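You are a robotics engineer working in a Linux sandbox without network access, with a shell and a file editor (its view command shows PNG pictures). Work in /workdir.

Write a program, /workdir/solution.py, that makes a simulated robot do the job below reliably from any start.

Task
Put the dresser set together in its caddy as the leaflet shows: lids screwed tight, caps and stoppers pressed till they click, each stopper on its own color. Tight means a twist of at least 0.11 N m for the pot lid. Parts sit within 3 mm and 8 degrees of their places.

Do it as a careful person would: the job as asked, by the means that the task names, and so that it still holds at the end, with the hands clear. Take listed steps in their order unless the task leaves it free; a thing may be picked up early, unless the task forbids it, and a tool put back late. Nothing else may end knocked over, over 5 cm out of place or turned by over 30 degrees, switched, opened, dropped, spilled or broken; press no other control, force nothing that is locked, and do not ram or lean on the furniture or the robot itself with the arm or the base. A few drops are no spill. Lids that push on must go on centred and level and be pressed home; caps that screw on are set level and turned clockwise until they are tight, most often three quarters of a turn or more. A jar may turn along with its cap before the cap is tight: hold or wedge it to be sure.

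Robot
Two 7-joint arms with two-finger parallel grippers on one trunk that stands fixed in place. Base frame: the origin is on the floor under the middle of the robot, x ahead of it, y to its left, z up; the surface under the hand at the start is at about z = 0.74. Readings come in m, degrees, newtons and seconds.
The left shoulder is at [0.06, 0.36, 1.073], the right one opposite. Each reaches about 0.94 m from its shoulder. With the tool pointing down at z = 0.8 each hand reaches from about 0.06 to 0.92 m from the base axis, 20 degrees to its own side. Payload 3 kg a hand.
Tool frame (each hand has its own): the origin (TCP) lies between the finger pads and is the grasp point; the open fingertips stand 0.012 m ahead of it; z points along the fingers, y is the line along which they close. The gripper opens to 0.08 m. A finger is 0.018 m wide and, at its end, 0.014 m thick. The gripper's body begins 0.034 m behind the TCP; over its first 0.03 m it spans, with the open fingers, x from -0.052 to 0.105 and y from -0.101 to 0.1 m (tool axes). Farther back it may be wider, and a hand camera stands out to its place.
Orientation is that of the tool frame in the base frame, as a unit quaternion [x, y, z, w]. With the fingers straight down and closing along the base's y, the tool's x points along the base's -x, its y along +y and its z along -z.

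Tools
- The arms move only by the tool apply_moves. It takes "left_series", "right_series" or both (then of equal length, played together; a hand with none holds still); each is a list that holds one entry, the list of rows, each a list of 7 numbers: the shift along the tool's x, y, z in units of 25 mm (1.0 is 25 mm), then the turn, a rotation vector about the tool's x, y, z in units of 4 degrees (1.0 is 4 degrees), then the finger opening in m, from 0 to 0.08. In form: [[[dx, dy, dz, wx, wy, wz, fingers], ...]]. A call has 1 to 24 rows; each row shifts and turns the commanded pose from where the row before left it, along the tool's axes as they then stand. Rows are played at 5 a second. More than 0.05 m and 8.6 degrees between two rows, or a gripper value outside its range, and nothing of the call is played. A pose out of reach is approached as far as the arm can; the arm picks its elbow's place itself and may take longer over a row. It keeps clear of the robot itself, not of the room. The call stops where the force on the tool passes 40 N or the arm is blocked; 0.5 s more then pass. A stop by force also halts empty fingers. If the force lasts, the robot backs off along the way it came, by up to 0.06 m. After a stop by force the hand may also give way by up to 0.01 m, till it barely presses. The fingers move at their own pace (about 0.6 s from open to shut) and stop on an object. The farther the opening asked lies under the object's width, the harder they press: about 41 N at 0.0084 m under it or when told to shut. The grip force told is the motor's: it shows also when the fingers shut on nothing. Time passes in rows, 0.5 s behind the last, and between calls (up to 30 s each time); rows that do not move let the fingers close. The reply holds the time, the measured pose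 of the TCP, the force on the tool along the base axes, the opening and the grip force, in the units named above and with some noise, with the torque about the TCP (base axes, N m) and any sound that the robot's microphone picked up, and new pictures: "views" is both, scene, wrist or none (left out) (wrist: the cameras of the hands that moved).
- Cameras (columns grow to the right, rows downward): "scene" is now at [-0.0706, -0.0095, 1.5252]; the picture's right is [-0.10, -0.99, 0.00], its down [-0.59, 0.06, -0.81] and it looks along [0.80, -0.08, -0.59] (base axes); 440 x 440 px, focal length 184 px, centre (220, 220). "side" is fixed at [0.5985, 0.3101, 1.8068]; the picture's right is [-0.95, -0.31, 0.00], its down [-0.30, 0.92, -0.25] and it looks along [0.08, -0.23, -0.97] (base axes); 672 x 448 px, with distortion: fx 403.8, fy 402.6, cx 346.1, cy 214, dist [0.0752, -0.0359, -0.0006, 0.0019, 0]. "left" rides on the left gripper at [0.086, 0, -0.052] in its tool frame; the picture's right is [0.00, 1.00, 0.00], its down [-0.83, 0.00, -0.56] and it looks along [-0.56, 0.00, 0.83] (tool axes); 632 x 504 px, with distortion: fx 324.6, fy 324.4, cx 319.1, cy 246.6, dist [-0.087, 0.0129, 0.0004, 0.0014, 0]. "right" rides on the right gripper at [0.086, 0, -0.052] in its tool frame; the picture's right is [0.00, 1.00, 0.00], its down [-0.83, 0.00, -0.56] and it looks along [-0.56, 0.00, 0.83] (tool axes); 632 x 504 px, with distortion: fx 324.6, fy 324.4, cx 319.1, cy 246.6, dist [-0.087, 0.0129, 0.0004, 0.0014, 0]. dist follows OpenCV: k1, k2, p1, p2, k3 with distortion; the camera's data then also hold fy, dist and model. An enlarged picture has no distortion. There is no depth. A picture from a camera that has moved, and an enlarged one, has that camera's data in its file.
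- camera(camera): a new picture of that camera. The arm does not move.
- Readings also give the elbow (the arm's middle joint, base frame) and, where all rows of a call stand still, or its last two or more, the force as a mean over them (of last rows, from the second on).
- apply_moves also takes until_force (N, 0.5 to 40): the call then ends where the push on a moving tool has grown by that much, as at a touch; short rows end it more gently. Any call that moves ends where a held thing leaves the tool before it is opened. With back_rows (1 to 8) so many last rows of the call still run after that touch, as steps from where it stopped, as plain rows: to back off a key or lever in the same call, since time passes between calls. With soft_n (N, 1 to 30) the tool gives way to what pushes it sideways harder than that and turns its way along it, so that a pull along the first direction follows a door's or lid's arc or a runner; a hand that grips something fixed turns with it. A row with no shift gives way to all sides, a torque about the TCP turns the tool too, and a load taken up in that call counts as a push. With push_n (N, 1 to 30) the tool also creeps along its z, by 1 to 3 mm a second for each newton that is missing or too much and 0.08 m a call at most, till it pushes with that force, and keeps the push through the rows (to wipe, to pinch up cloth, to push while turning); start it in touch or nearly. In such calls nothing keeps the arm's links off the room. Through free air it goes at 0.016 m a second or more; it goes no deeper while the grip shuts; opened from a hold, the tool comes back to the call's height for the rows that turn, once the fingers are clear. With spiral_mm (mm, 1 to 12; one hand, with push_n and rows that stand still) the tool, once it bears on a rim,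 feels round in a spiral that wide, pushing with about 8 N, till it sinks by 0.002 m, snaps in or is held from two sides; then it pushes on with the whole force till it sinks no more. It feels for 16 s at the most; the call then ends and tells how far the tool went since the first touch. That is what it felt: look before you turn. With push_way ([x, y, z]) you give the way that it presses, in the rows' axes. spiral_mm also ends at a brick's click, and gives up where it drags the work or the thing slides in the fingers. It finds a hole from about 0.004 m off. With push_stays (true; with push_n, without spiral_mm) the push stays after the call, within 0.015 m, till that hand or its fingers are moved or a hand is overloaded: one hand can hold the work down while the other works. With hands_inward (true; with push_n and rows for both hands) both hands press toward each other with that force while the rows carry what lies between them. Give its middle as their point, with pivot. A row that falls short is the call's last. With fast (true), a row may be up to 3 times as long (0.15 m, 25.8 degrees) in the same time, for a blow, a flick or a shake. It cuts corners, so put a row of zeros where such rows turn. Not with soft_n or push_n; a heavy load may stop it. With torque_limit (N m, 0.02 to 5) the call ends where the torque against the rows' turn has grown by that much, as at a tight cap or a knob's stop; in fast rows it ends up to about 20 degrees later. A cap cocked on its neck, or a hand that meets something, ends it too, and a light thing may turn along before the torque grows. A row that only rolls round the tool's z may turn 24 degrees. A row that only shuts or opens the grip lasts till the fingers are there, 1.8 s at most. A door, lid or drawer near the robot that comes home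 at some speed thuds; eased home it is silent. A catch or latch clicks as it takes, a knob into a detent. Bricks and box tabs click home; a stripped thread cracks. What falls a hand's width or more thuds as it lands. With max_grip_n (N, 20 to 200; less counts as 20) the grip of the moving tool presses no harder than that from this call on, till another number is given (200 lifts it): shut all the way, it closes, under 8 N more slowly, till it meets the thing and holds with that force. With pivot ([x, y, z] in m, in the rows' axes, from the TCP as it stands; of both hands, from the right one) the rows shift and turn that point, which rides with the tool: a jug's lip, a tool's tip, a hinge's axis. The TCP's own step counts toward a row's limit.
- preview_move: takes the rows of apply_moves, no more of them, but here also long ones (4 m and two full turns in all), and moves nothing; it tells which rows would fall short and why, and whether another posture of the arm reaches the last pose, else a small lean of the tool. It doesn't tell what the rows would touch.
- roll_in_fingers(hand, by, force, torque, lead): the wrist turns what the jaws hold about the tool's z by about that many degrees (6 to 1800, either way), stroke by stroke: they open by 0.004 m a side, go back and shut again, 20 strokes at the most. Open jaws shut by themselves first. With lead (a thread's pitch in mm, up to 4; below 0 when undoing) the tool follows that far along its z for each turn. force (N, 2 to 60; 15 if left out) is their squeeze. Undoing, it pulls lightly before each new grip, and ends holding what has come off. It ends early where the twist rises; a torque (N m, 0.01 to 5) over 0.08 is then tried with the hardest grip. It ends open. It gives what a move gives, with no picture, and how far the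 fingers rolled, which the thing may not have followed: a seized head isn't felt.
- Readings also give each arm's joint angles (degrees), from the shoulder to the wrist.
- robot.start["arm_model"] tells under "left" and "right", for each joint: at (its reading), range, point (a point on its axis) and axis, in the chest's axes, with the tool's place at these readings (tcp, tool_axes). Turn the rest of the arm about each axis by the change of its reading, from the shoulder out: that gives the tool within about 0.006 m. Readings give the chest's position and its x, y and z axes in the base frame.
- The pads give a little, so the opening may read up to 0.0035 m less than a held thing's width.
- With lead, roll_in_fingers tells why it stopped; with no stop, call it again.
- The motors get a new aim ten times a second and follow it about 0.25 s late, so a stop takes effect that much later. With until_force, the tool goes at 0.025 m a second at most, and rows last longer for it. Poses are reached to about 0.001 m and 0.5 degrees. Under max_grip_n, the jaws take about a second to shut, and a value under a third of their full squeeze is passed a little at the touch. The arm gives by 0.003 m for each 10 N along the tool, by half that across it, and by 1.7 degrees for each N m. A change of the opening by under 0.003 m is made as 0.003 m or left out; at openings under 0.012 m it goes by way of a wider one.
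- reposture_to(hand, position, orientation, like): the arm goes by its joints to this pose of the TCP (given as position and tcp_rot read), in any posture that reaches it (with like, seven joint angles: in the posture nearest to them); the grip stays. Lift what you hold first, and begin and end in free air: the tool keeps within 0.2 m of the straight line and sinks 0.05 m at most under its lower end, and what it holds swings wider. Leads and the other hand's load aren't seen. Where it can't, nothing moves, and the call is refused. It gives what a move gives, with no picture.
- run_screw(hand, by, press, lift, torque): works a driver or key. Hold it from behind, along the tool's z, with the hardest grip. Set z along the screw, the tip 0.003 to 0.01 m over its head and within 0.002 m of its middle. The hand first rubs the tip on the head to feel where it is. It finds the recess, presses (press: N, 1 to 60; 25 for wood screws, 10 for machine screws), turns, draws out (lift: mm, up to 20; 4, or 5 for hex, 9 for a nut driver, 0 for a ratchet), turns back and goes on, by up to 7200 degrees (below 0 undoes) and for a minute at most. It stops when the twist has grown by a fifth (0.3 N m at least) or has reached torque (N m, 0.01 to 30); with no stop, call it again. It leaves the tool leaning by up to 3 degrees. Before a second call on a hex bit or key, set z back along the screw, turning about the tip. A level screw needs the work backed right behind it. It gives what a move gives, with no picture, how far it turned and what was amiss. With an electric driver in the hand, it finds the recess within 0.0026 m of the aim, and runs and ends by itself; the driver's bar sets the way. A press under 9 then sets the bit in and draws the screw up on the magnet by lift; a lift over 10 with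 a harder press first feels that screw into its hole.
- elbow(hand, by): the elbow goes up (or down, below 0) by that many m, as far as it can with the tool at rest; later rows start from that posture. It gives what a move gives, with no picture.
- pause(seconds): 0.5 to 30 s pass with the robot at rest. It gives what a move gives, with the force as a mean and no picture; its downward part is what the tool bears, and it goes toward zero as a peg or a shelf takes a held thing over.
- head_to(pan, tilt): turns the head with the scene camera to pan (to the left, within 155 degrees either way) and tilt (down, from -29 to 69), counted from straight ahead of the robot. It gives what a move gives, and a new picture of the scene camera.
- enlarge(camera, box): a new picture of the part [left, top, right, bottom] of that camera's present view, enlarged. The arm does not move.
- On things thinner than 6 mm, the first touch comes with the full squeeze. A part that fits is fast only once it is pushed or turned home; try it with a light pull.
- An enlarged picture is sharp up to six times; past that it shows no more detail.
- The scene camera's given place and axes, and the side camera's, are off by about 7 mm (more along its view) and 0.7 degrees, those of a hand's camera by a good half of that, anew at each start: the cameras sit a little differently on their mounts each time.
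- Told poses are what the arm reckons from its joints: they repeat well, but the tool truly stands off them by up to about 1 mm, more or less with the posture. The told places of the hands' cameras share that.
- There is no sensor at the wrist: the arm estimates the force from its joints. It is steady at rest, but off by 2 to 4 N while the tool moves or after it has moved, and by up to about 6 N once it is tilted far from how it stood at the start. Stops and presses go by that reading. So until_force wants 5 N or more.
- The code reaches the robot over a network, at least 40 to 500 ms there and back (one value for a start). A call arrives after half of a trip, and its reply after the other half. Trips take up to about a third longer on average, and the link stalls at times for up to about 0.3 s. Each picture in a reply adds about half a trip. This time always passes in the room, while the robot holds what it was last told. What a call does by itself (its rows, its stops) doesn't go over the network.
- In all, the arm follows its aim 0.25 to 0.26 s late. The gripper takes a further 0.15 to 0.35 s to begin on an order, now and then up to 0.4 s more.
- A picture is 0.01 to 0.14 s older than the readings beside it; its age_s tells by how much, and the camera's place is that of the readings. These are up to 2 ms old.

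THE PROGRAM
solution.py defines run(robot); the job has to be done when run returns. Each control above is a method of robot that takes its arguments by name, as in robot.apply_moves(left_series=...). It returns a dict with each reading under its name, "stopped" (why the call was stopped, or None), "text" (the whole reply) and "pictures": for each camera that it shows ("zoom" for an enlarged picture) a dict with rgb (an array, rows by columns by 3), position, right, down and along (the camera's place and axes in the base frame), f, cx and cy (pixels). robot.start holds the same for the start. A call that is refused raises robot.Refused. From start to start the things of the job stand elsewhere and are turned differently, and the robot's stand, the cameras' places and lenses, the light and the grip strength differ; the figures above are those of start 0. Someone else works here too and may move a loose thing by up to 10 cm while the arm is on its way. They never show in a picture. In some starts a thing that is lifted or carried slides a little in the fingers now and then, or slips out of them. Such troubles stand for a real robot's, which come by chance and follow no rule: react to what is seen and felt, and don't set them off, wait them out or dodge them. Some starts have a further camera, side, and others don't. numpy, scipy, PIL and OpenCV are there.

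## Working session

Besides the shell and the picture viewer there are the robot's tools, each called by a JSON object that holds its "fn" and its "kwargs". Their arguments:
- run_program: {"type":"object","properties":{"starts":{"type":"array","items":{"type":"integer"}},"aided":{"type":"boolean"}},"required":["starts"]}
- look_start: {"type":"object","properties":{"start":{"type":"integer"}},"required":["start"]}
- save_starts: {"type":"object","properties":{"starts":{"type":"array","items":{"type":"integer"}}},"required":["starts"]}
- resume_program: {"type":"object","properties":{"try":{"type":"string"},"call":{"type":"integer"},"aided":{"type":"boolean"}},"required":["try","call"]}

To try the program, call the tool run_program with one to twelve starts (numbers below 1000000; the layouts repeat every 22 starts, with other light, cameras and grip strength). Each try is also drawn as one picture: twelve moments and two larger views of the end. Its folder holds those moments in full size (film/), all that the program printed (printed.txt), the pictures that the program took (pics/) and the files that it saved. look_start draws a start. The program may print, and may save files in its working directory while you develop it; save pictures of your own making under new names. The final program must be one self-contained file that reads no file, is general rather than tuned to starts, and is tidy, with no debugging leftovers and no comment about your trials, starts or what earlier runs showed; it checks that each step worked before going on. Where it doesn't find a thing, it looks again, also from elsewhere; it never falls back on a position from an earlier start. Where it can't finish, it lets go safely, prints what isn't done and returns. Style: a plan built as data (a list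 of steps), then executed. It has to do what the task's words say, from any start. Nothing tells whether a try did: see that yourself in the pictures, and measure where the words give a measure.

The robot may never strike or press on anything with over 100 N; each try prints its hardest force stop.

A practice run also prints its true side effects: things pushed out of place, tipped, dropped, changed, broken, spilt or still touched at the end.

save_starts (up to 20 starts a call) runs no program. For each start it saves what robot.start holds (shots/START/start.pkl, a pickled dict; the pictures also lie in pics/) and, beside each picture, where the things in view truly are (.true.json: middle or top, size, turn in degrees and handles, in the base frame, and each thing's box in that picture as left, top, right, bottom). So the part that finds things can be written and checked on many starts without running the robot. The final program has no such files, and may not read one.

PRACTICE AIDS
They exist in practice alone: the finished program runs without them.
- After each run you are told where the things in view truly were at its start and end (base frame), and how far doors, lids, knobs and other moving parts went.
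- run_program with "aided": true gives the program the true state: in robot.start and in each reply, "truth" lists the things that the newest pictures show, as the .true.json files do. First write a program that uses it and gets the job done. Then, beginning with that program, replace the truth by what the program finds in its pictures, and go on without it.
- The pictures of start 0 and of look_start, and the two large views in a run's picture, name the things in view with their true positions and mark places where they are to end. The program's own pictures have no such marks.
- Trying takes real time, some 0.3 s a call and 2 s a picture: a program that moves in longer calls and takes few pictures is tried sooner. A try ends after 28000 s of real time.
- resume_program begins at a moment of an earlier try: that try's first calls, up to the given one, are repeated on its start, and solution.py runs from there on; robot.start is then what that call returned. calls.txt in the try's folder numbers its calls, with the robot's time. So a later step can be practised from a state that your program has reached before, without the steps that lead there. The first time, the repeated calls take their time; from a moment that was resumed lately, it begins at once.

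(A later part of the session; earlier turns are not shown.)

```bash
cd /workdir && cat src/40_arms.py
```

```text
# --------------------------------------------------------------------- arms

POINTING_DOWN = np.diag([1.0, -1.0, -1.0])
FINGERTIP = 11 * MM
GENTLE_GRIP, FULL_GRIP = 20, 200
HAND_BODY = Shape(Block((-24, -102, -56), (24, 102, -34), 4), Block((-32, -102, -106), (32, 102, -52), 8),
                  Block((-53, -18, -90), (-24, 18, -44)), Block((24, -12, -106), (100, 12, -66)),
                  Block((64, -19, -76), (110, 19, -32), 4), Block((-46, -46, -290), (46, 46, -100), 30))
WRIST = Shape(Block((-57, -115, -57), (57, 115, 57), 52))


@functools.lru_cache(maxsize=None)
def fingers_at(millimetres):
    """The two fingers in the tool frame at this opening."""
    solids = []
    for side, (inner, outer, wide, back, tip) in itertools.product(
            (-1, 1), ((0, 14, 9, -8.5, 11), (7, 20, 10, -18, -8.5), (12, 27, 11, -36, -18))):
        ends = sorted((side * (millimetres / 2 + inner), side * (millimetres / 2 + outer)))
        solids.append(Block((-wide, ends[0], back), (wide, ends[1], tip)))
    return Shape(*solids)


def tool_pose(position, heading, tilt=0.0):
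    """The tool pointing down with its camera toward heading, then tilted so that the camera rises."""
    return frame(position, turn("z", heading) @ turn("y", -tilt) @ POINTING_DOWN)


def camera_pose(picture):
    axes = np.transpose([picture["right"], picture["down"], picture["along"]])
    return frame(picture["position"], Rotation.from_matrix(axes).as_matrix())


class Mishap(Exception):
    """Something didn't go as expected; the step may be tried again."""


class Linkage:
    """What an arm can reach, reckoned with its elbow up in the plane through shoulder and wrist."""

    def __init__(self, start, side):
        model = start["arm_model"][side]
        chest = frame(start["chest position"], np.transpose(start["chest axes"]))
        points, axes = carry(chest, model["point"]), unit(np.array(model["axis"]) @ chest[:3, :3].T)
        self.first = chest @ frame(model["tcp"], Rotation.from_matrix(np.transpose(model["tool_axes"])).as_matrix())
        self.shoulder, elbow, wrist = points[1], points[3], points[5]
        self.upper, self.fore = np.linalg.norm(elbow - self.shoulder), np.linalg.norm(wrist - elbow)
        self.skew = math.acos(abs(unit(wrist - elbow) @ axes[4]))
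        x, y, self.ahead = -carry(inverse(self.first), wrist)
        self.aside = math.hypot(x, y)
        self.sense = np.sign(axes[6] @ self.first[:3, 2])
        self.roll_range = np.array(model["range"][6])
        self.roll_zero = model["at"][6] + self.sense * math.degrees(math.atan2(y, x))

    def posture(self, pose):
        """For a tool pose: the wrist's pose, the reach to spare (m), the wrist's bend and its roll (degrees)."""
        axis = pose[:3, 2]
        flange = pose[:3, 3] - self.ahead * axis
        forearm = outward = unit((flange - self.shoulder) * [1, 1, 0])
        for _ in range(4):
            side = unit(forearm - (forearm @ axis) * axis)
            wrist = flange - self.aside * side
            span = np.linalg.norm(wrist - self.shoulder)
            way = (wrist - self.shoulder) / span
            dip = self.skew + math.acos(min(1, (span ** 2 + self.fore ** 2 - self.upper ** 2) / (2 * span * self.fore)))
            forearm = math.cos(dip) * way + math.sin(dip) * unit(way[2] * way - UP)
        bend = math.degrees(math.acos(np.clip(forearm @ axis, -1, 1))) * (1 if side @ outward > 0 else -1)
        roll = self.roll_zero - self.sense * math.degrees(math.atan2(side @ pose[:3, 1], side @ pose[:3, 0]))
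        roll = self.roll_range.mean() + wrap(roll - self.roll_range.mean())
        housing = frame(wrist, np.transpose([side, np.cross(axis, side), axis]))
        return housing, self.upper + self.fore - span, bend, roll

    def strain(self, pose):
        """How awkward a pose is for the arm; infinite if it can't take it."""
        _, spare, bend, roll = self.posture(pose)
        stop = np.abs(roll - self.roll_range).min()
        if spare < 3 * MM or bend < 14 or stop < 10 or not self.roll_range[0] < roll < self.roll_range[1]:
            return np.inf
        return (max(0, 35 - spare / MM) / 12) ** 2 + (max(0, 35 - bend) / 12) ** 2 + max(0, 30 - stop) / 10

    def glide(self, a, b, step):
        """Poses from a to b; the tool rolls the way round that its last joint allows."""
        swing = Rotation.align_vectors([b[:3, 2]], [a[:3, 2]])[0]
        rest = (swing.as_matrix() @ a[:3, :3]).T @ b[:3, :3]
        twist = math.degrees(math.atan2(rest[1, 0], rest[0, 0]))
        twist += 360 * round((self.sense * (self.posture(b)[3] - self.posture(a)[3]) - twist) / 360)
        count = math.ceil(max(gap_between(a, b) / step, math.hypot(math.degrees(swing.magnitude()), twist) / 8, 1))
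        return [frame(a[:3, 3] + share * (b[:3, 3] - a[:3, 3]),
                      (swing ** share).as_matrix() @ a[:3, :3] @ turn("z", share * twist))
                for share in np.arange(1, count + 1) / count]


class Hand:
    """One arm with its gripper and camera."""

    def __init__(self, robot, side):
        self.robot, self.side = robot, side
        self.linkage = Linkage(robot.start, side)
        self.told_mount = inverse(self.linkage.first) @ camera_pose(robot.start["pictures"][side])
        self.mount, self.bias, self.grey = self.told_mount, np.zeros(3), None
        self.clicks = 0
        self.note(robot.start)
        self.fingers = min(self.opening, 0.08)

    def note(self, reply):
        def reading(name):
            return reply[f"{self.side}_{name}"]

        self.pose = frame(reading("position") + self.bias, Rotation.from_quat(reading("tcp_rot")).as_matrix())
        self.opening, self.roll = reading("opening"), reading("joint angles")[6]
        self.force, self.torque = np.array(reading("ft_force")), np.array(reading("ft_torque"))
        self.clicks += "snap" in reply.get("heard", "")
        self.reply = reply
        return reply

    def play(self, poses, **options):
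        """Steps through the poses from where the tool stands; returns why it was stopped, if it was."""
        rows = []
        for a, b in zip([self.pose] + poses, poses):
            step = inverse(a) @ b
            spin = Rotation.from_matrix(step[:3, :3]).as_rotvec(degrees=True)
            rows.append([float(v) for v in (*step[:3, 3] / 0.025, *spin / 4, self.fingers)])
        views = options.pop("views", "none")
        while rows:
            batch, rows = rows[:24], rows[24:]
            self.note(self.robot.apply_moves(**{f"{self.side}_series": [batch]}, **options,
                                             views="none" if rows else views))
            if self.reply["stopped"]:
                break
        return self.reply["stopped"]

    def move(self, goal, step=0.045, **options):
        return self.play(self.linkage.glide(self.pose, goal, step), **options)

    def set_fingers(self, opening, squeeze=GENTLE_GRIP):
        self.fingers = min(opening, 0.08)
        self.play([self.pose], max_grip_n=squeeze)

    def push(self, force):
        """Presses straight down with that force for a moment."""
        if force <= 30:
            self.play([self.pose] * 8, push_n=force, push_way=[float(v) for v in -self.pose[2, :3]])
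        else:
            self.move(raised(self.pose, -0.014), step=0.001, until_force=force)

    def screw(self, degrees, torque):
        """Turns what is between the fingers clockwise; returns whether it was the torque that ended it."""
        self.note(self.robot.roll_in_fingers(hand=self.side, by=degrees, force=30, torque=torque, lead=3))
        self.fingers = min(self.opening, 0.08)
        return "rose to the torque" in self.reply["text"]

    def view(self):
        """What the hand's camera shows now."""
        picture = (self.reply.get("pictures") or {}).get(self.side)
        if picture is None:
            self.play([self.pose], views="wrist")
            picture = self.reply["pictures"][self.side]
        # The picture's axes are told more finely than the tool's quaternion.
        self.pose = frame(self.pose[:3, 3], (camera_pose(picture) @ inverse(self.told_mount))[:3, :3])
        view = View(picture, self.pose, self.mount, fingers_at(round(self.opening / MM)), self.grey)
        self.grey = view.grey
        return view

    def looking_at(self, point, heading, tilt, distance):
        """The tool pose from which the camera has the point a little above its picture's middle."""
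        pose = tool_pose((0, 0, 0), heading, tilt)
        return shifted(pose, point - carry(pose @ self.mount, unit(np.array([0, -0.12, 1])) * distance))

    def calibrate(self, views, poses):
        """Finds the camera's true seat on the hand, and the arm's error in height, from fits of the caddy
        in several views. Returns the caddy's pose and the error (pixels) that is left."""
        marks = grid((-135, 0, 135), (-75, 0, 75), [23]) * MM
        seen = [carry(inverse(view.pose) @ pose, marks) for view, pose in zip(views, poses)]
        guess = upright(*np.mean([pose[:2, 3] for pose in poses], 0), TABLE, yaw_of(poses[0]))
        spread = np.r_[np.diag(slack((5, 5, 5), (0.5, 0.5, 0.5))), np.diag(slack((20, 20, 2), (0, 0, 3)))]

        def unpack(x):
            step = x * spread
            return nudged(self.told_mount, step[:6], self.told_mount[:3, 3]), nudged(guess, step[6:], guess[:3, 3])

        def errors(x):
            mount, caddy = unpack(x)
            due = [carry(inverse(view.tool @ mount) @ caddy, marks) for view in views]
            return np.r_[(unit(np.array(due)) - unit(np.array(seen))).ravel() * views[0].focal[0], 0.5 * x]

        answer = least_squares(errors, np.zeros(12))
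        self.mount, caddy = unpack(answer.x)
        rise = TABLE - caddy[2, 3]
        self.bias, self.pose = self.bias + rise * UP, raised(self.pose, rise)
        return raised(caddy, rise), np.sqrt(np.mean(answer.fun[:-12] ** 2))
```

```bash
cd /workdir && cat src/50_bench.py
```

```text
# ------------------------------------------------------- what is known to be where

CRUISE = TABLE + 0.135


class Thing:
    """A thing whose pose is kept relative to what carries it: another thing, a hand or (None) the table."""

    def __init__(self, name, kind):
        self.name, self.kind, self.shape = name, kind, kind.shape
        self.base = self.local = self.grip = None
        self.lost = True

    @property
    def pose(self):
        return self.local if self.base is None else self.base.pose @ self.local

    @property
    def known(self):
        return not self.lost and (not isinstance(self.base, Thing) or self.base.known)

    def put(self, pose, base):
        self.base, self.local, self.lost = base, pose if base is None else inverse(base.pose) @ pose, False

    def lose(self, why):
        """Keeps the last pose only as a hint for the search; returns the mishap to raise."""
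        if isinstance(self.base, Hand):
            self.put(self.pose, None)
        self.lost = True
        return Mishap(f"the {self.name} {why}")


class Room:
    """The things as points, to tell how near a hand comes to them."""

    FAR = 0.02

    def __init__(self, things):
        clouds = [carry(thing.pose, thing.shape.skin) for thing in things]
        self.points = np.vstack([np.zeros((0, 3))] + clouds)
        self.owners = np.repeat(np.arange(len(clouds)), [len(cloud) for cloud in clouds])
        self.count = len(clouds)

    def gaps(self, bodies):
        """The least distance of the bodies (shape, pose) from each thing, and lastly from the table."""
        gaps = np.full(self.count + 1, self.FAR)
        for shape, pose in bodies:
            local = carry(inverse(pose), self.points)
            near = ((local > shape.low - self.FAR) & (local < shape.high + self.FAR)).all(1)
            local, owners = local[near], self.owners[near]
            for solid in shape.solids:
                near = ((local > solid.low - self.FAR) & (local < solid.high + self.FAR)).all(1)
                if near.any():
                    np.minimum.at(gaps, owners[near], solid.distance(local[near]))
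            gaps[-1] = min(gaps[-1], (shape.skin @ pose[2, :3]).min() + pose[2, 3] - TABLE)
        return gaps

    def hand_gaps(self, hand, tool, opening, load=None):
        bodies = [(fingers_at(round(opening / MM)), tool), (HAND_BODY, tool), (WRIST, hand.linkage.posture(tool)[0])]
        return self.gaps(bodies + ([(load.shape, tool @ load.local)] if load else []))

    def crowding(self, hand, tool, opening):
        """How cramped a tool pose is; infinite if the hand would touch something."""
        gaps = self.hand_gaps(hand, tool, opening) / MM
        return np.inf if gaps.min() < 1 else np.sum(np.maximum(8 - gaps, 0) ** 2) / 8


class Bench:
    """The things on the table, and the two hands that look for them and move among them."""

    def __init__(self, robot):
        self.hands = [Hand(robot, "left"), Hand(robot, "right")]
        kinds = {"caddy": CADDY, "board": BOARD, "leaflet": LEAFLET}
        for side in ("left", "right"):
            kinds.update({f"{side} pot": POT, f"{side} lid": LID, f"{side} lipstick": LIPSTICK, f"{side} cap": CAP})
        for colour in BOTTLES:
            kinds.update({f"{colour} bottle": BOTTLES[colour], f"{colour} stopper": STOPPERS[colour]})
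        self.things = {name: Thing(name, kind) for name, kind in kinds.items()}
        self.caddy, self.board = self.things["caddy"], self.things["board"]
        self.bare = np.zeros(CELLS.shape[:2])

    def known(self, *but):
        return [thing for thing in self.things.values() if thing.known and thing not in but]

    def missing(self):
        return [thing for thing in self.things.values() if thing.lost and thing.kind is not LEAFLET]

    def screens(self, *but):
        """What may hide a thing from a camera."""
        return [(thing.shape, thing.pose) for thing in self.known(*but)]

    def load(self, hand):
        return next((thing for thing in self.things.values() if thing.base is hand), None)

    def room(self, *but):
        return Room([thing for thing in self.known(*but) if thing.base not in self.hands])

    # Moving

    def way(self, hand, goal):
        """Poses that lead up, across as low as is safely possible, and down to the goal."""
        room, load, best, widest = self.room(), self.load(hand), None, 2 * MM
        low = max(hand.pose[2, 3], goal[2, 3], 0 if load else CRUISE)
        for rise in (0, 0.012, 0.025, 0.04, 0.06, 0.08, 0.11, 0.14, 0.18):
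            ends = [raised(pose, max(0, min(low, 0.98) + rise - pose[2, 3])) for pose in (hand.pose, goal)]
            gap = np.inf
            for pose in [ends[0]] + hand.linkage.glide(*ends, 0.02):
                gap = min(gap, room.hand_gaps(hand, pose, hand.fingers, load).min())
                if gap < widest:
                    break
            else:
                best, widest = ends, gap
            if widest > 17 * MM:
                break
        if best is None:
            raise Mishap("no free way for the hand")
        stops = [hand.pose, *best, goal]
        legs = [(a, b) for a, b in zip(stops, stops[1:]) if not np.allclose(a, b, atol=1e-5)]
        return [pose for a, b in legs for pose in hand.linkage.glide(a, b, 0.03 if load else 0.045)]

    def go(self, hand, goal, views="none"):
        for _ in range(2):
            stopped = hand.play(self.way(hand, goal) + [goal], views=views)
            self.check_load(hand)
            if stopped:
                raise Mishap(f"the {hand.side} hand was stopped: {stopped}")
            if gap_between(hand.pose, goal) < 4 * MM and angle_between(hand.pose, goal) < 2:
                return
        raise Mishap(f"the {hand.side} hand didn't get to its place")

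    def park(self, hand):
        rest = tool_pose(hand.linkage.shoulder * [1, 1.4, 1] + [0.34, 0, -0.07], 180)
        if offset_between(hand.pose, rest) > 0.03:
            self.go(hand, rest)

    def look_from(self, hand, goal, opening=0.08):
        """Takes the hand to the goal, the other one being out of its way, and returns its camera's view."""
        for other in self.hands:
            if other is not hand:
                self.park(other)
        if not self.load(hand):
            hand.fingers = min(opening, 0.08)
        self.go(hand, goal, "wrist")
        return hand.view()

    def check_load(self, hand):
        load = self.load(hand)
        if load and (hand.opening < 6 * MM or "left the tool" in (hand.reply["stopped"] or "")):
            raise load.lose("slipped out of the fingers")

    # Looking

    def viewpoints(self, hand, point, distance, count):
        """Tool poses from which the camera sees the point: the handiest, and others as unlike as can be."""
        room, options = self.room(), []
        inward = unit((hand.linkage.shoulder - point) * [1, 1, 0])
        for heading, tilt, short in itertools.product(range(0, 360, 30), (0, 18, -15), (0, 0.2, 0.4)):
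            pose = hand.looking_at(point + inward * short * distance, heading, tilt, distance)
            cost = hand.linkage.strain(pose) + 4 * short + abs(tilt) / 30
            if cost < 4 and room.hand_gaps(hand, pose, 0.08).min() >= Room.FAR:
                options.append((cost, pose))
        chosen = []
        while options and len(chosen) < count:
            def appeal(option):
                cost, pose = option
                unlike = [angle_between(pose, other) + 1.5 * math.degrees(np.linalg.norm(pose[:3, 2] - other[:3, 2]))
                          for other in chosen]
                return min(unlike, default=-angle_between(pose, hand.pose) / 3) - 15 * cost

            chosen.append(max(options, key=appeal)[1])
        return chosen

    def overviews(self):
        """Views from high up over the table, more and more of it."""
        left, right = self.hands
        for hand, x, y, heading, tilt in ((right, 0.76, -0.2, 180, 12), (left, 0.76, 0.2, 180, 12),
                                          (right, 0.85, -0.35, 150, 0), (left, 0.85, 0.35, 210, 0),
                                          (right, 0.68, -0.05, 230, 10), (left, 0.68, 0.05, 130, 10),
                                          (right, 0.65, -0.45, 180, 15), (left, 0.65, 0.45, 180, 15)):
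            yield self.look_from(hand, hand.looking_at(np.array([x, y, TABLE]), heading, tilt, 0.44))

    def views_of(self, point):
        """Nearer views of the table round a point."""
        for hand in sorted(self.hands, key=lambda each: np.linalg.norm(each.linkage.shoulder - point)):
            for goal in self.viewpoints(hand, point, 0.28, 3):
                yield self.look_from(hand, goal)

    def calibrate(self, hand):
        """Looks at the caddy from round about, to learn how the camera sits on the hand."""
        views, poses = [], []
        goals = self.viewpoints(hand, carry(self.caddy.pose, CADDY.shape.middle), 0.27, 5)
        for goal in sorted(goals, key=lambda pose: -hand.linkage.posture(pose)[3]):
            view = self.look_from(hand, goal)
            fit = fit_resting(view, CADDY, self.caddy.pose, self.screens(self.caddy), 22 * MM, 3, lift=6)
            fit = refine(view, CADDY, fit.pose, slack((5, 5, 5), (0.6, 0.6, 0.6)), self.screens(self.caddy), 3.0)
            if fit.good:
                views, poses = views + [view], poses + [fit.pose]
        if len(views) >= 4:
            pose, error = hand.calibrate(views, poses)
            if error < 1.0:
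                self.caddy.put(pose, None)
                return True
        return False

    def find_caddy(self):
        for view in self.overviews():
            fits = find(view, CADDY, upright(0, 0, TABLE), view.on_plane([view.centre], TABLE)[0], 0.4, lift=6)
            if fits:
                self.caddy.put(upright(*fits[0].pose[:2, 3], TABLE, yaw_of(fits[0].pose)), None)
                return view
        raise Mishap("the caddy is nowhere to be seen")

    def place_leaflet(self):
        hand = self.hands[1]
        for heading in (180, 205, 155):
            view = self.look_from(hand, hand.looking_at(self.caddy.pose[:3, 3] + [0.12, 0, 0], heading, -12, 0.46))
            pose = find_leaflet([view], self.caddy.pose)
            if pose is not None:
                return self.things["leaflet"].put(pose, None)

    def survey(self):
        """Calibrates both cameras and finds every thing."""
        for hand in reversed(self.hands):
            for attempt in range(3):
                if attempt or self.caddy.lost:
                    self.find_caddy()
                    self.place_leaflet()
                if self.calibrate(hand):
                    break
            else:
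                raise Mishap(f"the {hand.side} camera couldn't be calibrated")
        for count, view in enumerate(self.overviews()):
            self.bare = np.maximum(self.bare, bare_table(view, self.caddy.pose))
            self.take_stock(view)
            if count and not self.missing():
                break

    def search(self):
        """Looks for whatever is missing: round where it was last, then all over the table."""
        for thing in self.missing():
            near = () if thing.local is None else self.views_of(np.r_[thing.pose[:2, 3], TABLE])
            views = itertools.chain(near, self.overviews())
            while thing.lost:
                view = next(views, None)
                if view is None:
                    raise Mishap(f"the {thing.name} is nowhere to be seen")
                self.take_stock(view)

    def take_stock(self, view):
        """Enters the missing things that this view shows."""
        middle = view.on_plane([view.centre], TABLE)[0]
        for thing in self.missing():
            if not thing.lost or (thing.name in BOARD_PLACES and thing.local is None):
                continue
            if thing.base is not None and thing.base.known:
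                fit = fit_resting(view, thing.kind, thing.pose, self.screens(), 5 * MM, 5, lift=2)
                if fit.good and fit.seen > 0.45:
                    thing.put(fit.pose, thing.base)
                    continue
            fits = find(view, thing.kind, upright(0, 0, TABLE), middle, 0.4, self.screens())
            pose = next((fit.pose for fit in fits if self.is_free(thing.shape, fit.pose)), None)
            if pose is None:
                continue
            if thing is self.board and thing.local is None:
                self.stock_board(view, pose)
            elif thing is self.board:
                thing.put(min(pose, spun(pose, 180), key=lambda each: angle_between(each, thing.pose)), None)
            else:
                thing.put(pose, None)

    def is_free(self, shape, pose):
        """Whether a thing could be at this pose: on the table, not behind the leaflet, not inside another."""
        leaflet = self.things["leaflet"]
        if np.linalg.norm(CELLS[self.bare > 0] - pose[:3, 3], axis=1).min(initial=1) > 0.06 + shape.size / 2:
            return False
        if leaflet.known:
            across, behind, _ = carry(inverse(leaflet.pose), carry(pose, shape.middle))
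            if behind > 0 and abs(across) < 0.3:
                return False
        return self.room().gaps([(shape, pose)])[:-1].min(initial=1) > -2 * MM

    def stock_board(self, view, pose):
        """Enters the board and the small parts on it, as their colours show them to be laid out."""
        def layout(board, order):
            names = [f"{colour} stopper" for colour in order] + list(BOARD_PLACES)[3:]
            return [(self.things[name], board @ frame(np.multiply(place, MM)))
                    for name, place in zip(names, BOARD_PLACES.values())]

        options = itertools.product((pose, spun(pose, 180)), itertools.permutations(("pink", "green", "blue")))
        board, order = max(options, key=lambda each: sum(paint_at(view, thing.kind, place, ())[0]
                                                         for thing, place in layout(*each)))
        self.board.put(board, None)
        for thing, place in layout(board, order):
            thing.put(place, self.board)

    def follow(self, view, thing, least=0.2):
        """Measures a resting thing anew near where it was. Returns False if at least that share
        of it should be in view and it isn't there."""
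        others, large = self.screens(thing), thing in (self.caddy, self.board)
        outline = Outline(view, thing.shape, thing.pose, others)
        if len(outline) < max(least * outline.total, 20):
            return True
        guess = raised(thing.pose, TABLE - thing.pose[2, 3]) if large else thing.pose
        for reach in (1, 3) if thing.base is None else (0.6,):
            fit = fit_resting(view, thing.kind, guess, others, reach * 5 * MM, reach * (1.5 if large else 5), 0.5 * large)
            if fit.good:
                thing.put(fit.pose, thing.base)
                return True
        return False

    def follow_bases(self, view, thing):
        """Measures what the thing stands on; one that it half hides and that can't have moved far may go unseen."""
        if thing.base is not None and thing.base.base is None:
            self.confirm(view, thing.base)
        elif thing.base is not None:
            self.follow_bases(view, thing.base)
            self.follow(view, thing.base, 0.35)

    def confirm(self, view, thing, least=0.2):
        self.follow_bases(view, thing)
        if not self.follow(view, thing, least):
            raise thing.lose("isn't where it was")

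    def review(self, view, thing):
        """Measures the loose things round this one."""
        for other in self.known(thing, self.caddy, self.board, self.things["leaflet"]):
            if other.base is None and offset_between(other.pose, thing.pose) < 0.17:
                self.confirm(view, other, 0.8)

    def inspect(self, hand, view):
        """Measures how the hand holds its load."""
        load = self.load(hand)
        fit = fit_held(view, load.kind, load.grip)
        if not fit.good:
            raise Mishap(f"the {load.name} isn't seen between the fingers")
        load.put(fit.pose, hand)

    def check_seat(self, view, thing):
        """Makes sure that a thing sits in or on its base as deep as it is thought to."""
        self.follow_bases(view, thing)
        fit = refine(view, thing.kind, thing.pose, slack((0.6, 0.6, 3), (0, 0, 2)), self.screens(thing), 9.0)
        if not fit.good or offset_between(fit.pose, thing.pose) > 2.5 * MM:
            raise thing.lose("isn't in its place")
        if abs(fit.pose[2, 3] - thing.pose[2, 3]) > 2.5 * MM:
            thing.put(fit.pose, thing.base)
            raise Mishap(f"the {thing.name} isn't seated")
```

```bash
cd /workdir && cat src/60_grasps.py src/70_handling.py src/80_job.py
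```

```text
# ----------------------------------------------------------- choosing grasps

SPARE_OPENING = 8 * MM
RELAY_COST = 4.0


@dataclass(frozen=True)
class Grasp:
    """tool: the tool's pose in the thing's frame; width: the thing's width between the pads."""
    tool: np.ndarray
    width: float
    cost: float


@dataclass(frozen=True)
class Route:
    """One hand takes a thing with a grasp and brings it to the pose `goal`."""
    cost: float
    hand: Hand = None
    grasp: Grasp = None
    goal: np.ndarray = None


@functools.cache
def grasps(kind):
    """All ways of taking a thing from above with a level closing line."""
    skin, found = np.vstack([solid.skin(2 * MM) for solid in kind.shape.solids]), []
    leans = ((0, 0), (14, 0), (-14, 0), (26, 0), (35, 0), (44, 0), (35, 5), (44, 5))
    for (rank, height), (tilt, short) in itertools.product(enumerate(kind.grips), leans):
        on_body = height * MM < kind.shape.solids[0].high[2] + 3 * MM
        for heading in range(0, 360, 90 if kind.period and on_body else 15):
            tool = tool_pose(turn("z", heading) @ (-short, 0, height) * MM, heading, tilt)
            points = carry(inverse(tool), skin)
            width = 2 * np.abs(points[(np.abs(points[:, 0]) < 9 * MM) & (points[:, 2] < 11 * MM), 1]).max()
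            if HAND_BODY.distance(points).min() > 2 * MM:
                found.append(Grasp(tool, width, (abs(tilt) / 16) ** 1.3 + 0.6 * short + (0.7 * rank if on_body else 3)))
    return found


def fingertips_on(kind):
    """All ways of putting the shut fingers' tips on a thing's top."""
    return [Grasp(tool_pose(UP * kind.shape.height, heading, tilt) @ frame((0, 0, -FINGERTIP)), 0.0, abs(tilt))
            for heading in range(0, 360, 15) for tilt in (0, 7, -7, 14)]


def likenesses(kind, pose, free=False):
    """The pose in all the turns that look the same, or in any turn if that is free."""
    return [spun(pose, a) for a in range(0, 360, 15 if free or not kind.period else kind.period)]


def best_route(room, hands, options, start, goals):
    """The handiest way to take a thing at the pose `start` and hold it at one of the poses `goals`."""
    memory = {}

    def recall(what, hand, tool, *more):
        key = what, hand, (np.round(tool, 4) + 0.0).tobytes(), more
        if key not in memory:
            memory[key] = what(hand, tool, *more)
        return memory[key]

    def posture(hand, tool):
        return hand.linkage.strain(tool), hand.linkage.posture(tool)[3]

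    candidates = []
    for hand, grasp in itertools.product(hands, options):
        strain, roll = recall(posture, hand, start @ grasp.tool)
        for goal in goals if strain < np.inf else ():
            end_strain, end_roll = recall(posture, hand, goal @ grasp.tool)
            turning = (abs(roll - hand.roll) + abs(end_roll - roll)) / 250
            candidates.append(Route(grasp.cost + strain + end_strain + turning, hand, grasp, goal))
    best = Route(np.inf)
    for route in sorted(candidates, key=lambda each: each.cost):
        if route.cost >= best.cost:
            break
        cost = route.cost + sum(recall(room.crowding, route.hand, pose @ route.grasp.tool,
                                       round(route.grasp.width + SPARE_OPENING, 3)) for pose in (start, route.goal))
        if cost < best.cost:
            best = Route(cost, route.hand, route.grasp, route.goal)
    return best


def free_spots(bench, thing, reaches, count):
    """Places on the bare table for the thing, roomy and near enough to each of reaches: (point, distance)."""
    radius = np.linalg.norm(thing.shape.high[:2])
    points = CELLS[bench.bare > radius]
    cost = np.maximum(radius + 0.015 - bench.bare[bench.bare > radius], 0) / 0.01
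    for other in bench.known(thing):
        gap = other.shape.distance(carry(inverse(other.pose), points + 0.012 * UP)) - radius
        cost += np.where(gap < 0.012, np.inf, (np.maximum(0.045 - gap, 0) / 0.015) ** 2)
    for point, distance in reaches:
        cost += np.maximum(np.linalg.norm((points - point)[:, :2], axis=1) - distance, 0) / 0.04
    spots = []
    while len(spots) < count and cost.min(initial=np.inf) < np.inf:
        spots.append(points[cost.argmin()])
        cost[np.linalg.norm(points - spots[-1], axis=1) < 0.05] = np.inf
    return spots


def plan_route(bench, thing, target):
    """The next leg of the thing's way to the target, and whether it is the last: where no hand
    reaches both ends well, the thing is set down on the table between them."""
    room, options, goals = bench.room(thing), grasps(thing.kind), likenesses(thing.kind, target)
    if thing.base in bench.hands:
        hands, holds = [thing.base], [Grasp(inverse(thing.local), thing.base.opening, 0.0)]
    else:
        hands, holds = bench.hands, options
    direct = best_route(room, hands, holds, thing.pose, goals)
    best, least = direct, direct.cost
    if direct.cost > RELAY_COST + 2:
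        nearest = [min(bench.hands, key=lambda hand: offset_between(frame(hand.linkage.shoulder), pose))
                   for pose in (thing.pose, target)]
        reaches = [(hand.linkage.shoulder, 0.72) for hand in nearest] + [(thing.pose[:3, 3], 0.1)]
        for spot in free_spots(bench, thing, reaches, 5):
            first = best_route(room, hands, holds, thing.pose, likenesses(thing.kind, frame(spot), True))
            if first.hand is not None:
                second = best_route(room, bench.hands, options, first.goal, goals)
                cost = first.cost + min(second.cost, 100) + RELAY_COST
                if cost < least:
                    best, least = first, cost
    if best.hand is None:
        raise Mishap(f"no hand can take the {thing.name}")
    return best, best is direct
# ----------------------------------------------------------------- handling


class Handler:
    """Takes things, carries them and sets them down."""

    def __init__(self, bench):
        self.bench = bench

    def approach(self, thing, hand, grasp, opening):
        """Brings the hand to just above the thing, looking at it on the way; returns the tool's pose for the grasp."""
        bench = self.bench
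        clear = carry(thing.pose, thing.shape.skin)[:, 2].max() + FINGERTIP + 10 * MM

        def above(height):
            tool = thing.pose @ grasp.tool
            return raised(tool, max(height - tool[2, 3], 8 * MM))

        view = bench.look_from(hand, above(max(CRUISE, clear + 0.03)), opening)
        bench.confirm(view, thing)
        bench.review(view, thing)
        hand.move(above(clear), step=0.015)
        bench.confirm(hand.view(), thing)
        return thing.pose @ grasp.tool

    def grip(self, thing, hand, grasp, squeeze=GENTLE_GRIP):
        goal = self.approach(thing, hand, grasp, grasp.width + SPARE_OPENING)
        if hand.move(goal, step=0.005, until_force=8):
            raise Mishap(f"the fingers met something on their way to the {thing.name}")
        hand.set_fingers(0.0, squeeze)
        if not grasp.width - 5 * MM < hand.opening < grasp.width + 2 * MM:
            raise Mishap(f"the fingers didn't close on the {thing.name}")

    def take(self, thing, hand, grasp):
        self.grip(thing, hand, grasp)
        thing.put(thing.pose, hand)
        thing.grip = thing.local = shifted(thing.local, -carry(thing.local, thing.shape.middle) * (0, 1, 0))
        hand.move(raised(hand.pose, 0.02), step=0.007)
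        self.bench.check_load(hand)

    def hover(self, thing, goal, base, depth):
        """Brings a held thing to just over the goal, and lines it up with base by sight; returns the goal as seen."""
        bench, hand = self.bench, thing.base
        place = goal if base is None else inverse(base.pose) @ goal

        def target():
            return place if base is None else base.pose @ place

        def measure(view):
            bench.inspect(hand, view)
            if base is not None:
                bench.confirm(view, base)

        measure(bench.look_from(hand, raised(target(), depth + 0.025) @ inverse(thing.local)))
        tool = target() @ inverse(thing.local)
        if hand.linkage.posture(tool)[1] < 0 or bench.room().hand_gaps(hand, tool, hand.opening).min() < -0.5 * MM:
            raise Mishap(f"the {thing.name} can't be set down as it is held")
        for _ in range(3):
            hand.move(raised(target(), depth + 0.005) @ inverse(thing.local), step=0.005)
            bench.check_load(hand)
            measure(hand.view())
            if offset_between(thing.pose, target()) < (2 if base is None else 0.6) * MM:
                break
        return target()

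    def set_down(self, thing, goal, base=None, depth=0.0):
        """Lowers a held thing till it touches, and lets go if it has got to the goal."""
        hand, target = thing.base, self.hover(thing, goal, base, depth)
        hand.move(raised(target, -3 * MM) @ inverse(thing.local), step=0.002, until_force=6)
        self.bench.check_load(hand)
        if thing.pose[2, 3] - target[2, 3] > 3 * MM:
            raise Mishap(f"the {thing.name} stuck on its way down")
        thing.put(target, base)
        self.withdraw(hand)

    def withdraw(self, hand):
        """Opens a hand that carries nothing, and raises it clear of the things."""
        if not self.bench.load(hand) and hand.fingers < hand.opening - 2 * MM:
            hand.set_fingers(hand.opening + SPARE_OPENING)
        if hand.pose[2, 3] < CRUISE + 0.03:
            hand.move(raised(hand.pose, 0.055), step=0.015)
            self.bench.check_load(hand)

    def bring(self, thing, base, place, depth):
        """Carries the thing, by way of the table if need be, to its place on base; returns the hand that did it."""
        for _ in range(4):
            route, last = plan_route(self.bench, thing, base.pose @ place)
            if thing.base is not route.hand:
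                self.take(thing, route.hand, route.grasp)
            if last:
                self.set_down(thing, route.goal, base, depth)
                return route.hand
            self.set_down(thing, route.goal)
        raise Mishap(f"the {thing.name} gets no nearer to its place")

    def put_aside(self, thing):
        """Lowers a held thing by touch onto the nearest bare table, and lets go of it."""
        hand = thing.base
        with contextlib.suppress(Mishap):
            for spot in free_spots(self.bench, thing, [(thing.pose[:3, 3], 0.0)], 1):
                self.bench.go(hand, shifted(hand.pose, spot + 0.03 * UP - thing.pose[:3, 3]))
        hand.move(raised(hand.pose, TABLE - 0.02 - thing.pose[2, 3]), step=0.003, until_force=6)
        thing.put(thing.pose, None)
        self.withdraw(hand)

    def handiest(self, thing, options):
        """The best hand, and the best of the options, for working on a thing where it is."""
        route = best_route(self.bench.room(thing), self.bench.hands, options, thing.pose, [thing.pose])
        if route.hand is None:
            raise Mishap(f"no hand gets at the {thing.name}")
        return route.hand, route.grasp
# ------------------------------------------------------------------ the job


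@dataclass(frozen=True)
class Step:
    """After the action, the part is at `place` in the frame of base, `depth` deep in or over it (mm)."""
    action: str
    part: str
    base: str
    place: tuple
    depth: float = 0


def into_pocket(part, pocket):
    return [Step("set", part, "caddy", (*POCKETS[pocket][:2], 8), 15)]


def onto(action, part, base, loose, home, depth):
    return [Step("set", part, base, (0, 0, loose), depth), Step(action, part, base, (0, 0, home))]


SIDES = ("left", "right")
PLAN = list(itertools.chain(
    *(into_pocket(f"{side} pot", f"{side} pot") for side in SIDES),
    *(onto("screw", f"{side} lid", f"{side} pot", 35, 30, 5) for side in SIDES),
    *(into_pocket(f"{colour} bottle", colour) for colour in ("green", "blue", "pink")),
    *(onto("press", f"{colour} stopper", f"{colour} bottle", 62, 60, 9) for colour in ("green", "blue", "pink")),
    *(into_pocket(f"{side} lipstick", f"{side} lipstick") for side in SIDES),
    *(onto("press", f"{side} cap", f"{side} lipstick", 30, 28.4, 29) for side in SIDES)))

TRIES = 6
TWIST = 0.2


class Job:
    """Carries out the plan's steps. Each action raises a Mishap unless its check shows that it worked."""

    def __init__(self, robot):
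        self.robot, self.bench = robot, Bench(robot)
        self.handler = Handler(self.bench)
        self.done, self.clicked = set(), set()

    def set(self, part, base, place, depth):
        self.clicked.discard(part)
        clicks = {hand: hand.clicks for hand in self.bench.hands}
        hand = self.handler.bring(part, base, place, depth)
        if hand.clicks > clicks[hand]:
            self.clicked.add(part)
        try:
            self.bench.check_seat(hand.view(), part)
        except Mishap:
            # A thing may cling to a finger; shutting the fingers shows that.
            hand.set_fingers(0.0)
            if hand.opening > 6 * MM:
                part.put(hand.pose @ part.grip, hand)
            raise

    def screw(self, part, base, place, _):
        hand, grasp = self.handler.handiest(part, [grasp for grasp in grasps(part.kind) if grasp.cost == 0])
        self.handler.grip(part, hand, grasp, FULL_GRIP)
        hand.screw(720, 0.08)
        # Short turns from here on, so that the caddy can't be swung round.
        tight = any(hand.screw(25, TWIST) for _ in range(3)) and hand.screw(15, TWIST)
        self.handler.withdraw(hand)
        part.put(base.pose @ place, base)
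        self.bench.check_seat(hand.view(), part)
        if not tight:
            raise Mishap(f"the {part.name} isn't tight")

    def press(self, part, base, place, _):
        hand, grasp = self.handler.handiest(part, fingertips_on(part.kind))
        goal, clicks = self.handler.approach(part, hand, grasp, 0.0), hand.clicks
        hand.move(raised(goal, -4 * MM), step=0.002, until_force=6)
        for force in (12, 18, 24, 30, 38):
            hand.push(force)
            if hand.clicks > clicks:
                self.clicked.add(part)
                break
        self.handler.withdraw(hand)
        part.put(base.pose @ place, base)
        self.bench.check_seat(hand.view(), part)
        if part not in self.clicked:
            raise Mishap(f"the {part.name} didn't click")

    def pending(self):
        """The steps still to do, among them those of a part that has left its place."""
        things = self.bench.things
        self.done = {step for step in self.done if things[step.part].base is things[step.base]}
        return [step for step in PLAN if step not in self.done]

    def next_step(self):
        self.bench.search()
        step, things = self.pending()[0], self.bench.things
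        action = getattr(self, step.action)
        action(things[step.part], things[step.base], frame(np.multiply(step.place, MM)), step.depth * MM)
        self.done.add(step)

    def attempt(self, work):
        """Does the work, and after a mishap gets the hands clear and tries again."""
        for tries_left in reversed(range(TRIES)):
            try:
                return work()
            except (Mishap, self.robot.Refused):
                if not tries_left:
                    raise
            for hand in self.bench.hands:
                with contextlib.suppress(Mishap):
                    self.handler.withdraw(hand)

    def finish(self):
        """Leaves the hands empty and clear."""
        for hand in self.bench.hands:
            with contextlib.suppress(Mishap, self.robot.Refused):
                if self.bench.load(hand):
                    self.handler.put_aside(self.bench.load(hand))
                self.handler.withdraw(hand)
                self.bench.park(hand)


def run(robot):
    job = Job(robot)
    try:
        job.attempt(job.bench.survey)
        while job.pending():
            job.attempt(job.next_step)
    except (Mishap, robot.Refused) as trouble:
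        print(f"Stopped: {trouble}")
    job.finish()
    for step in job.pending():
        print(f"Not done: {step.action} the {step.part}")
```

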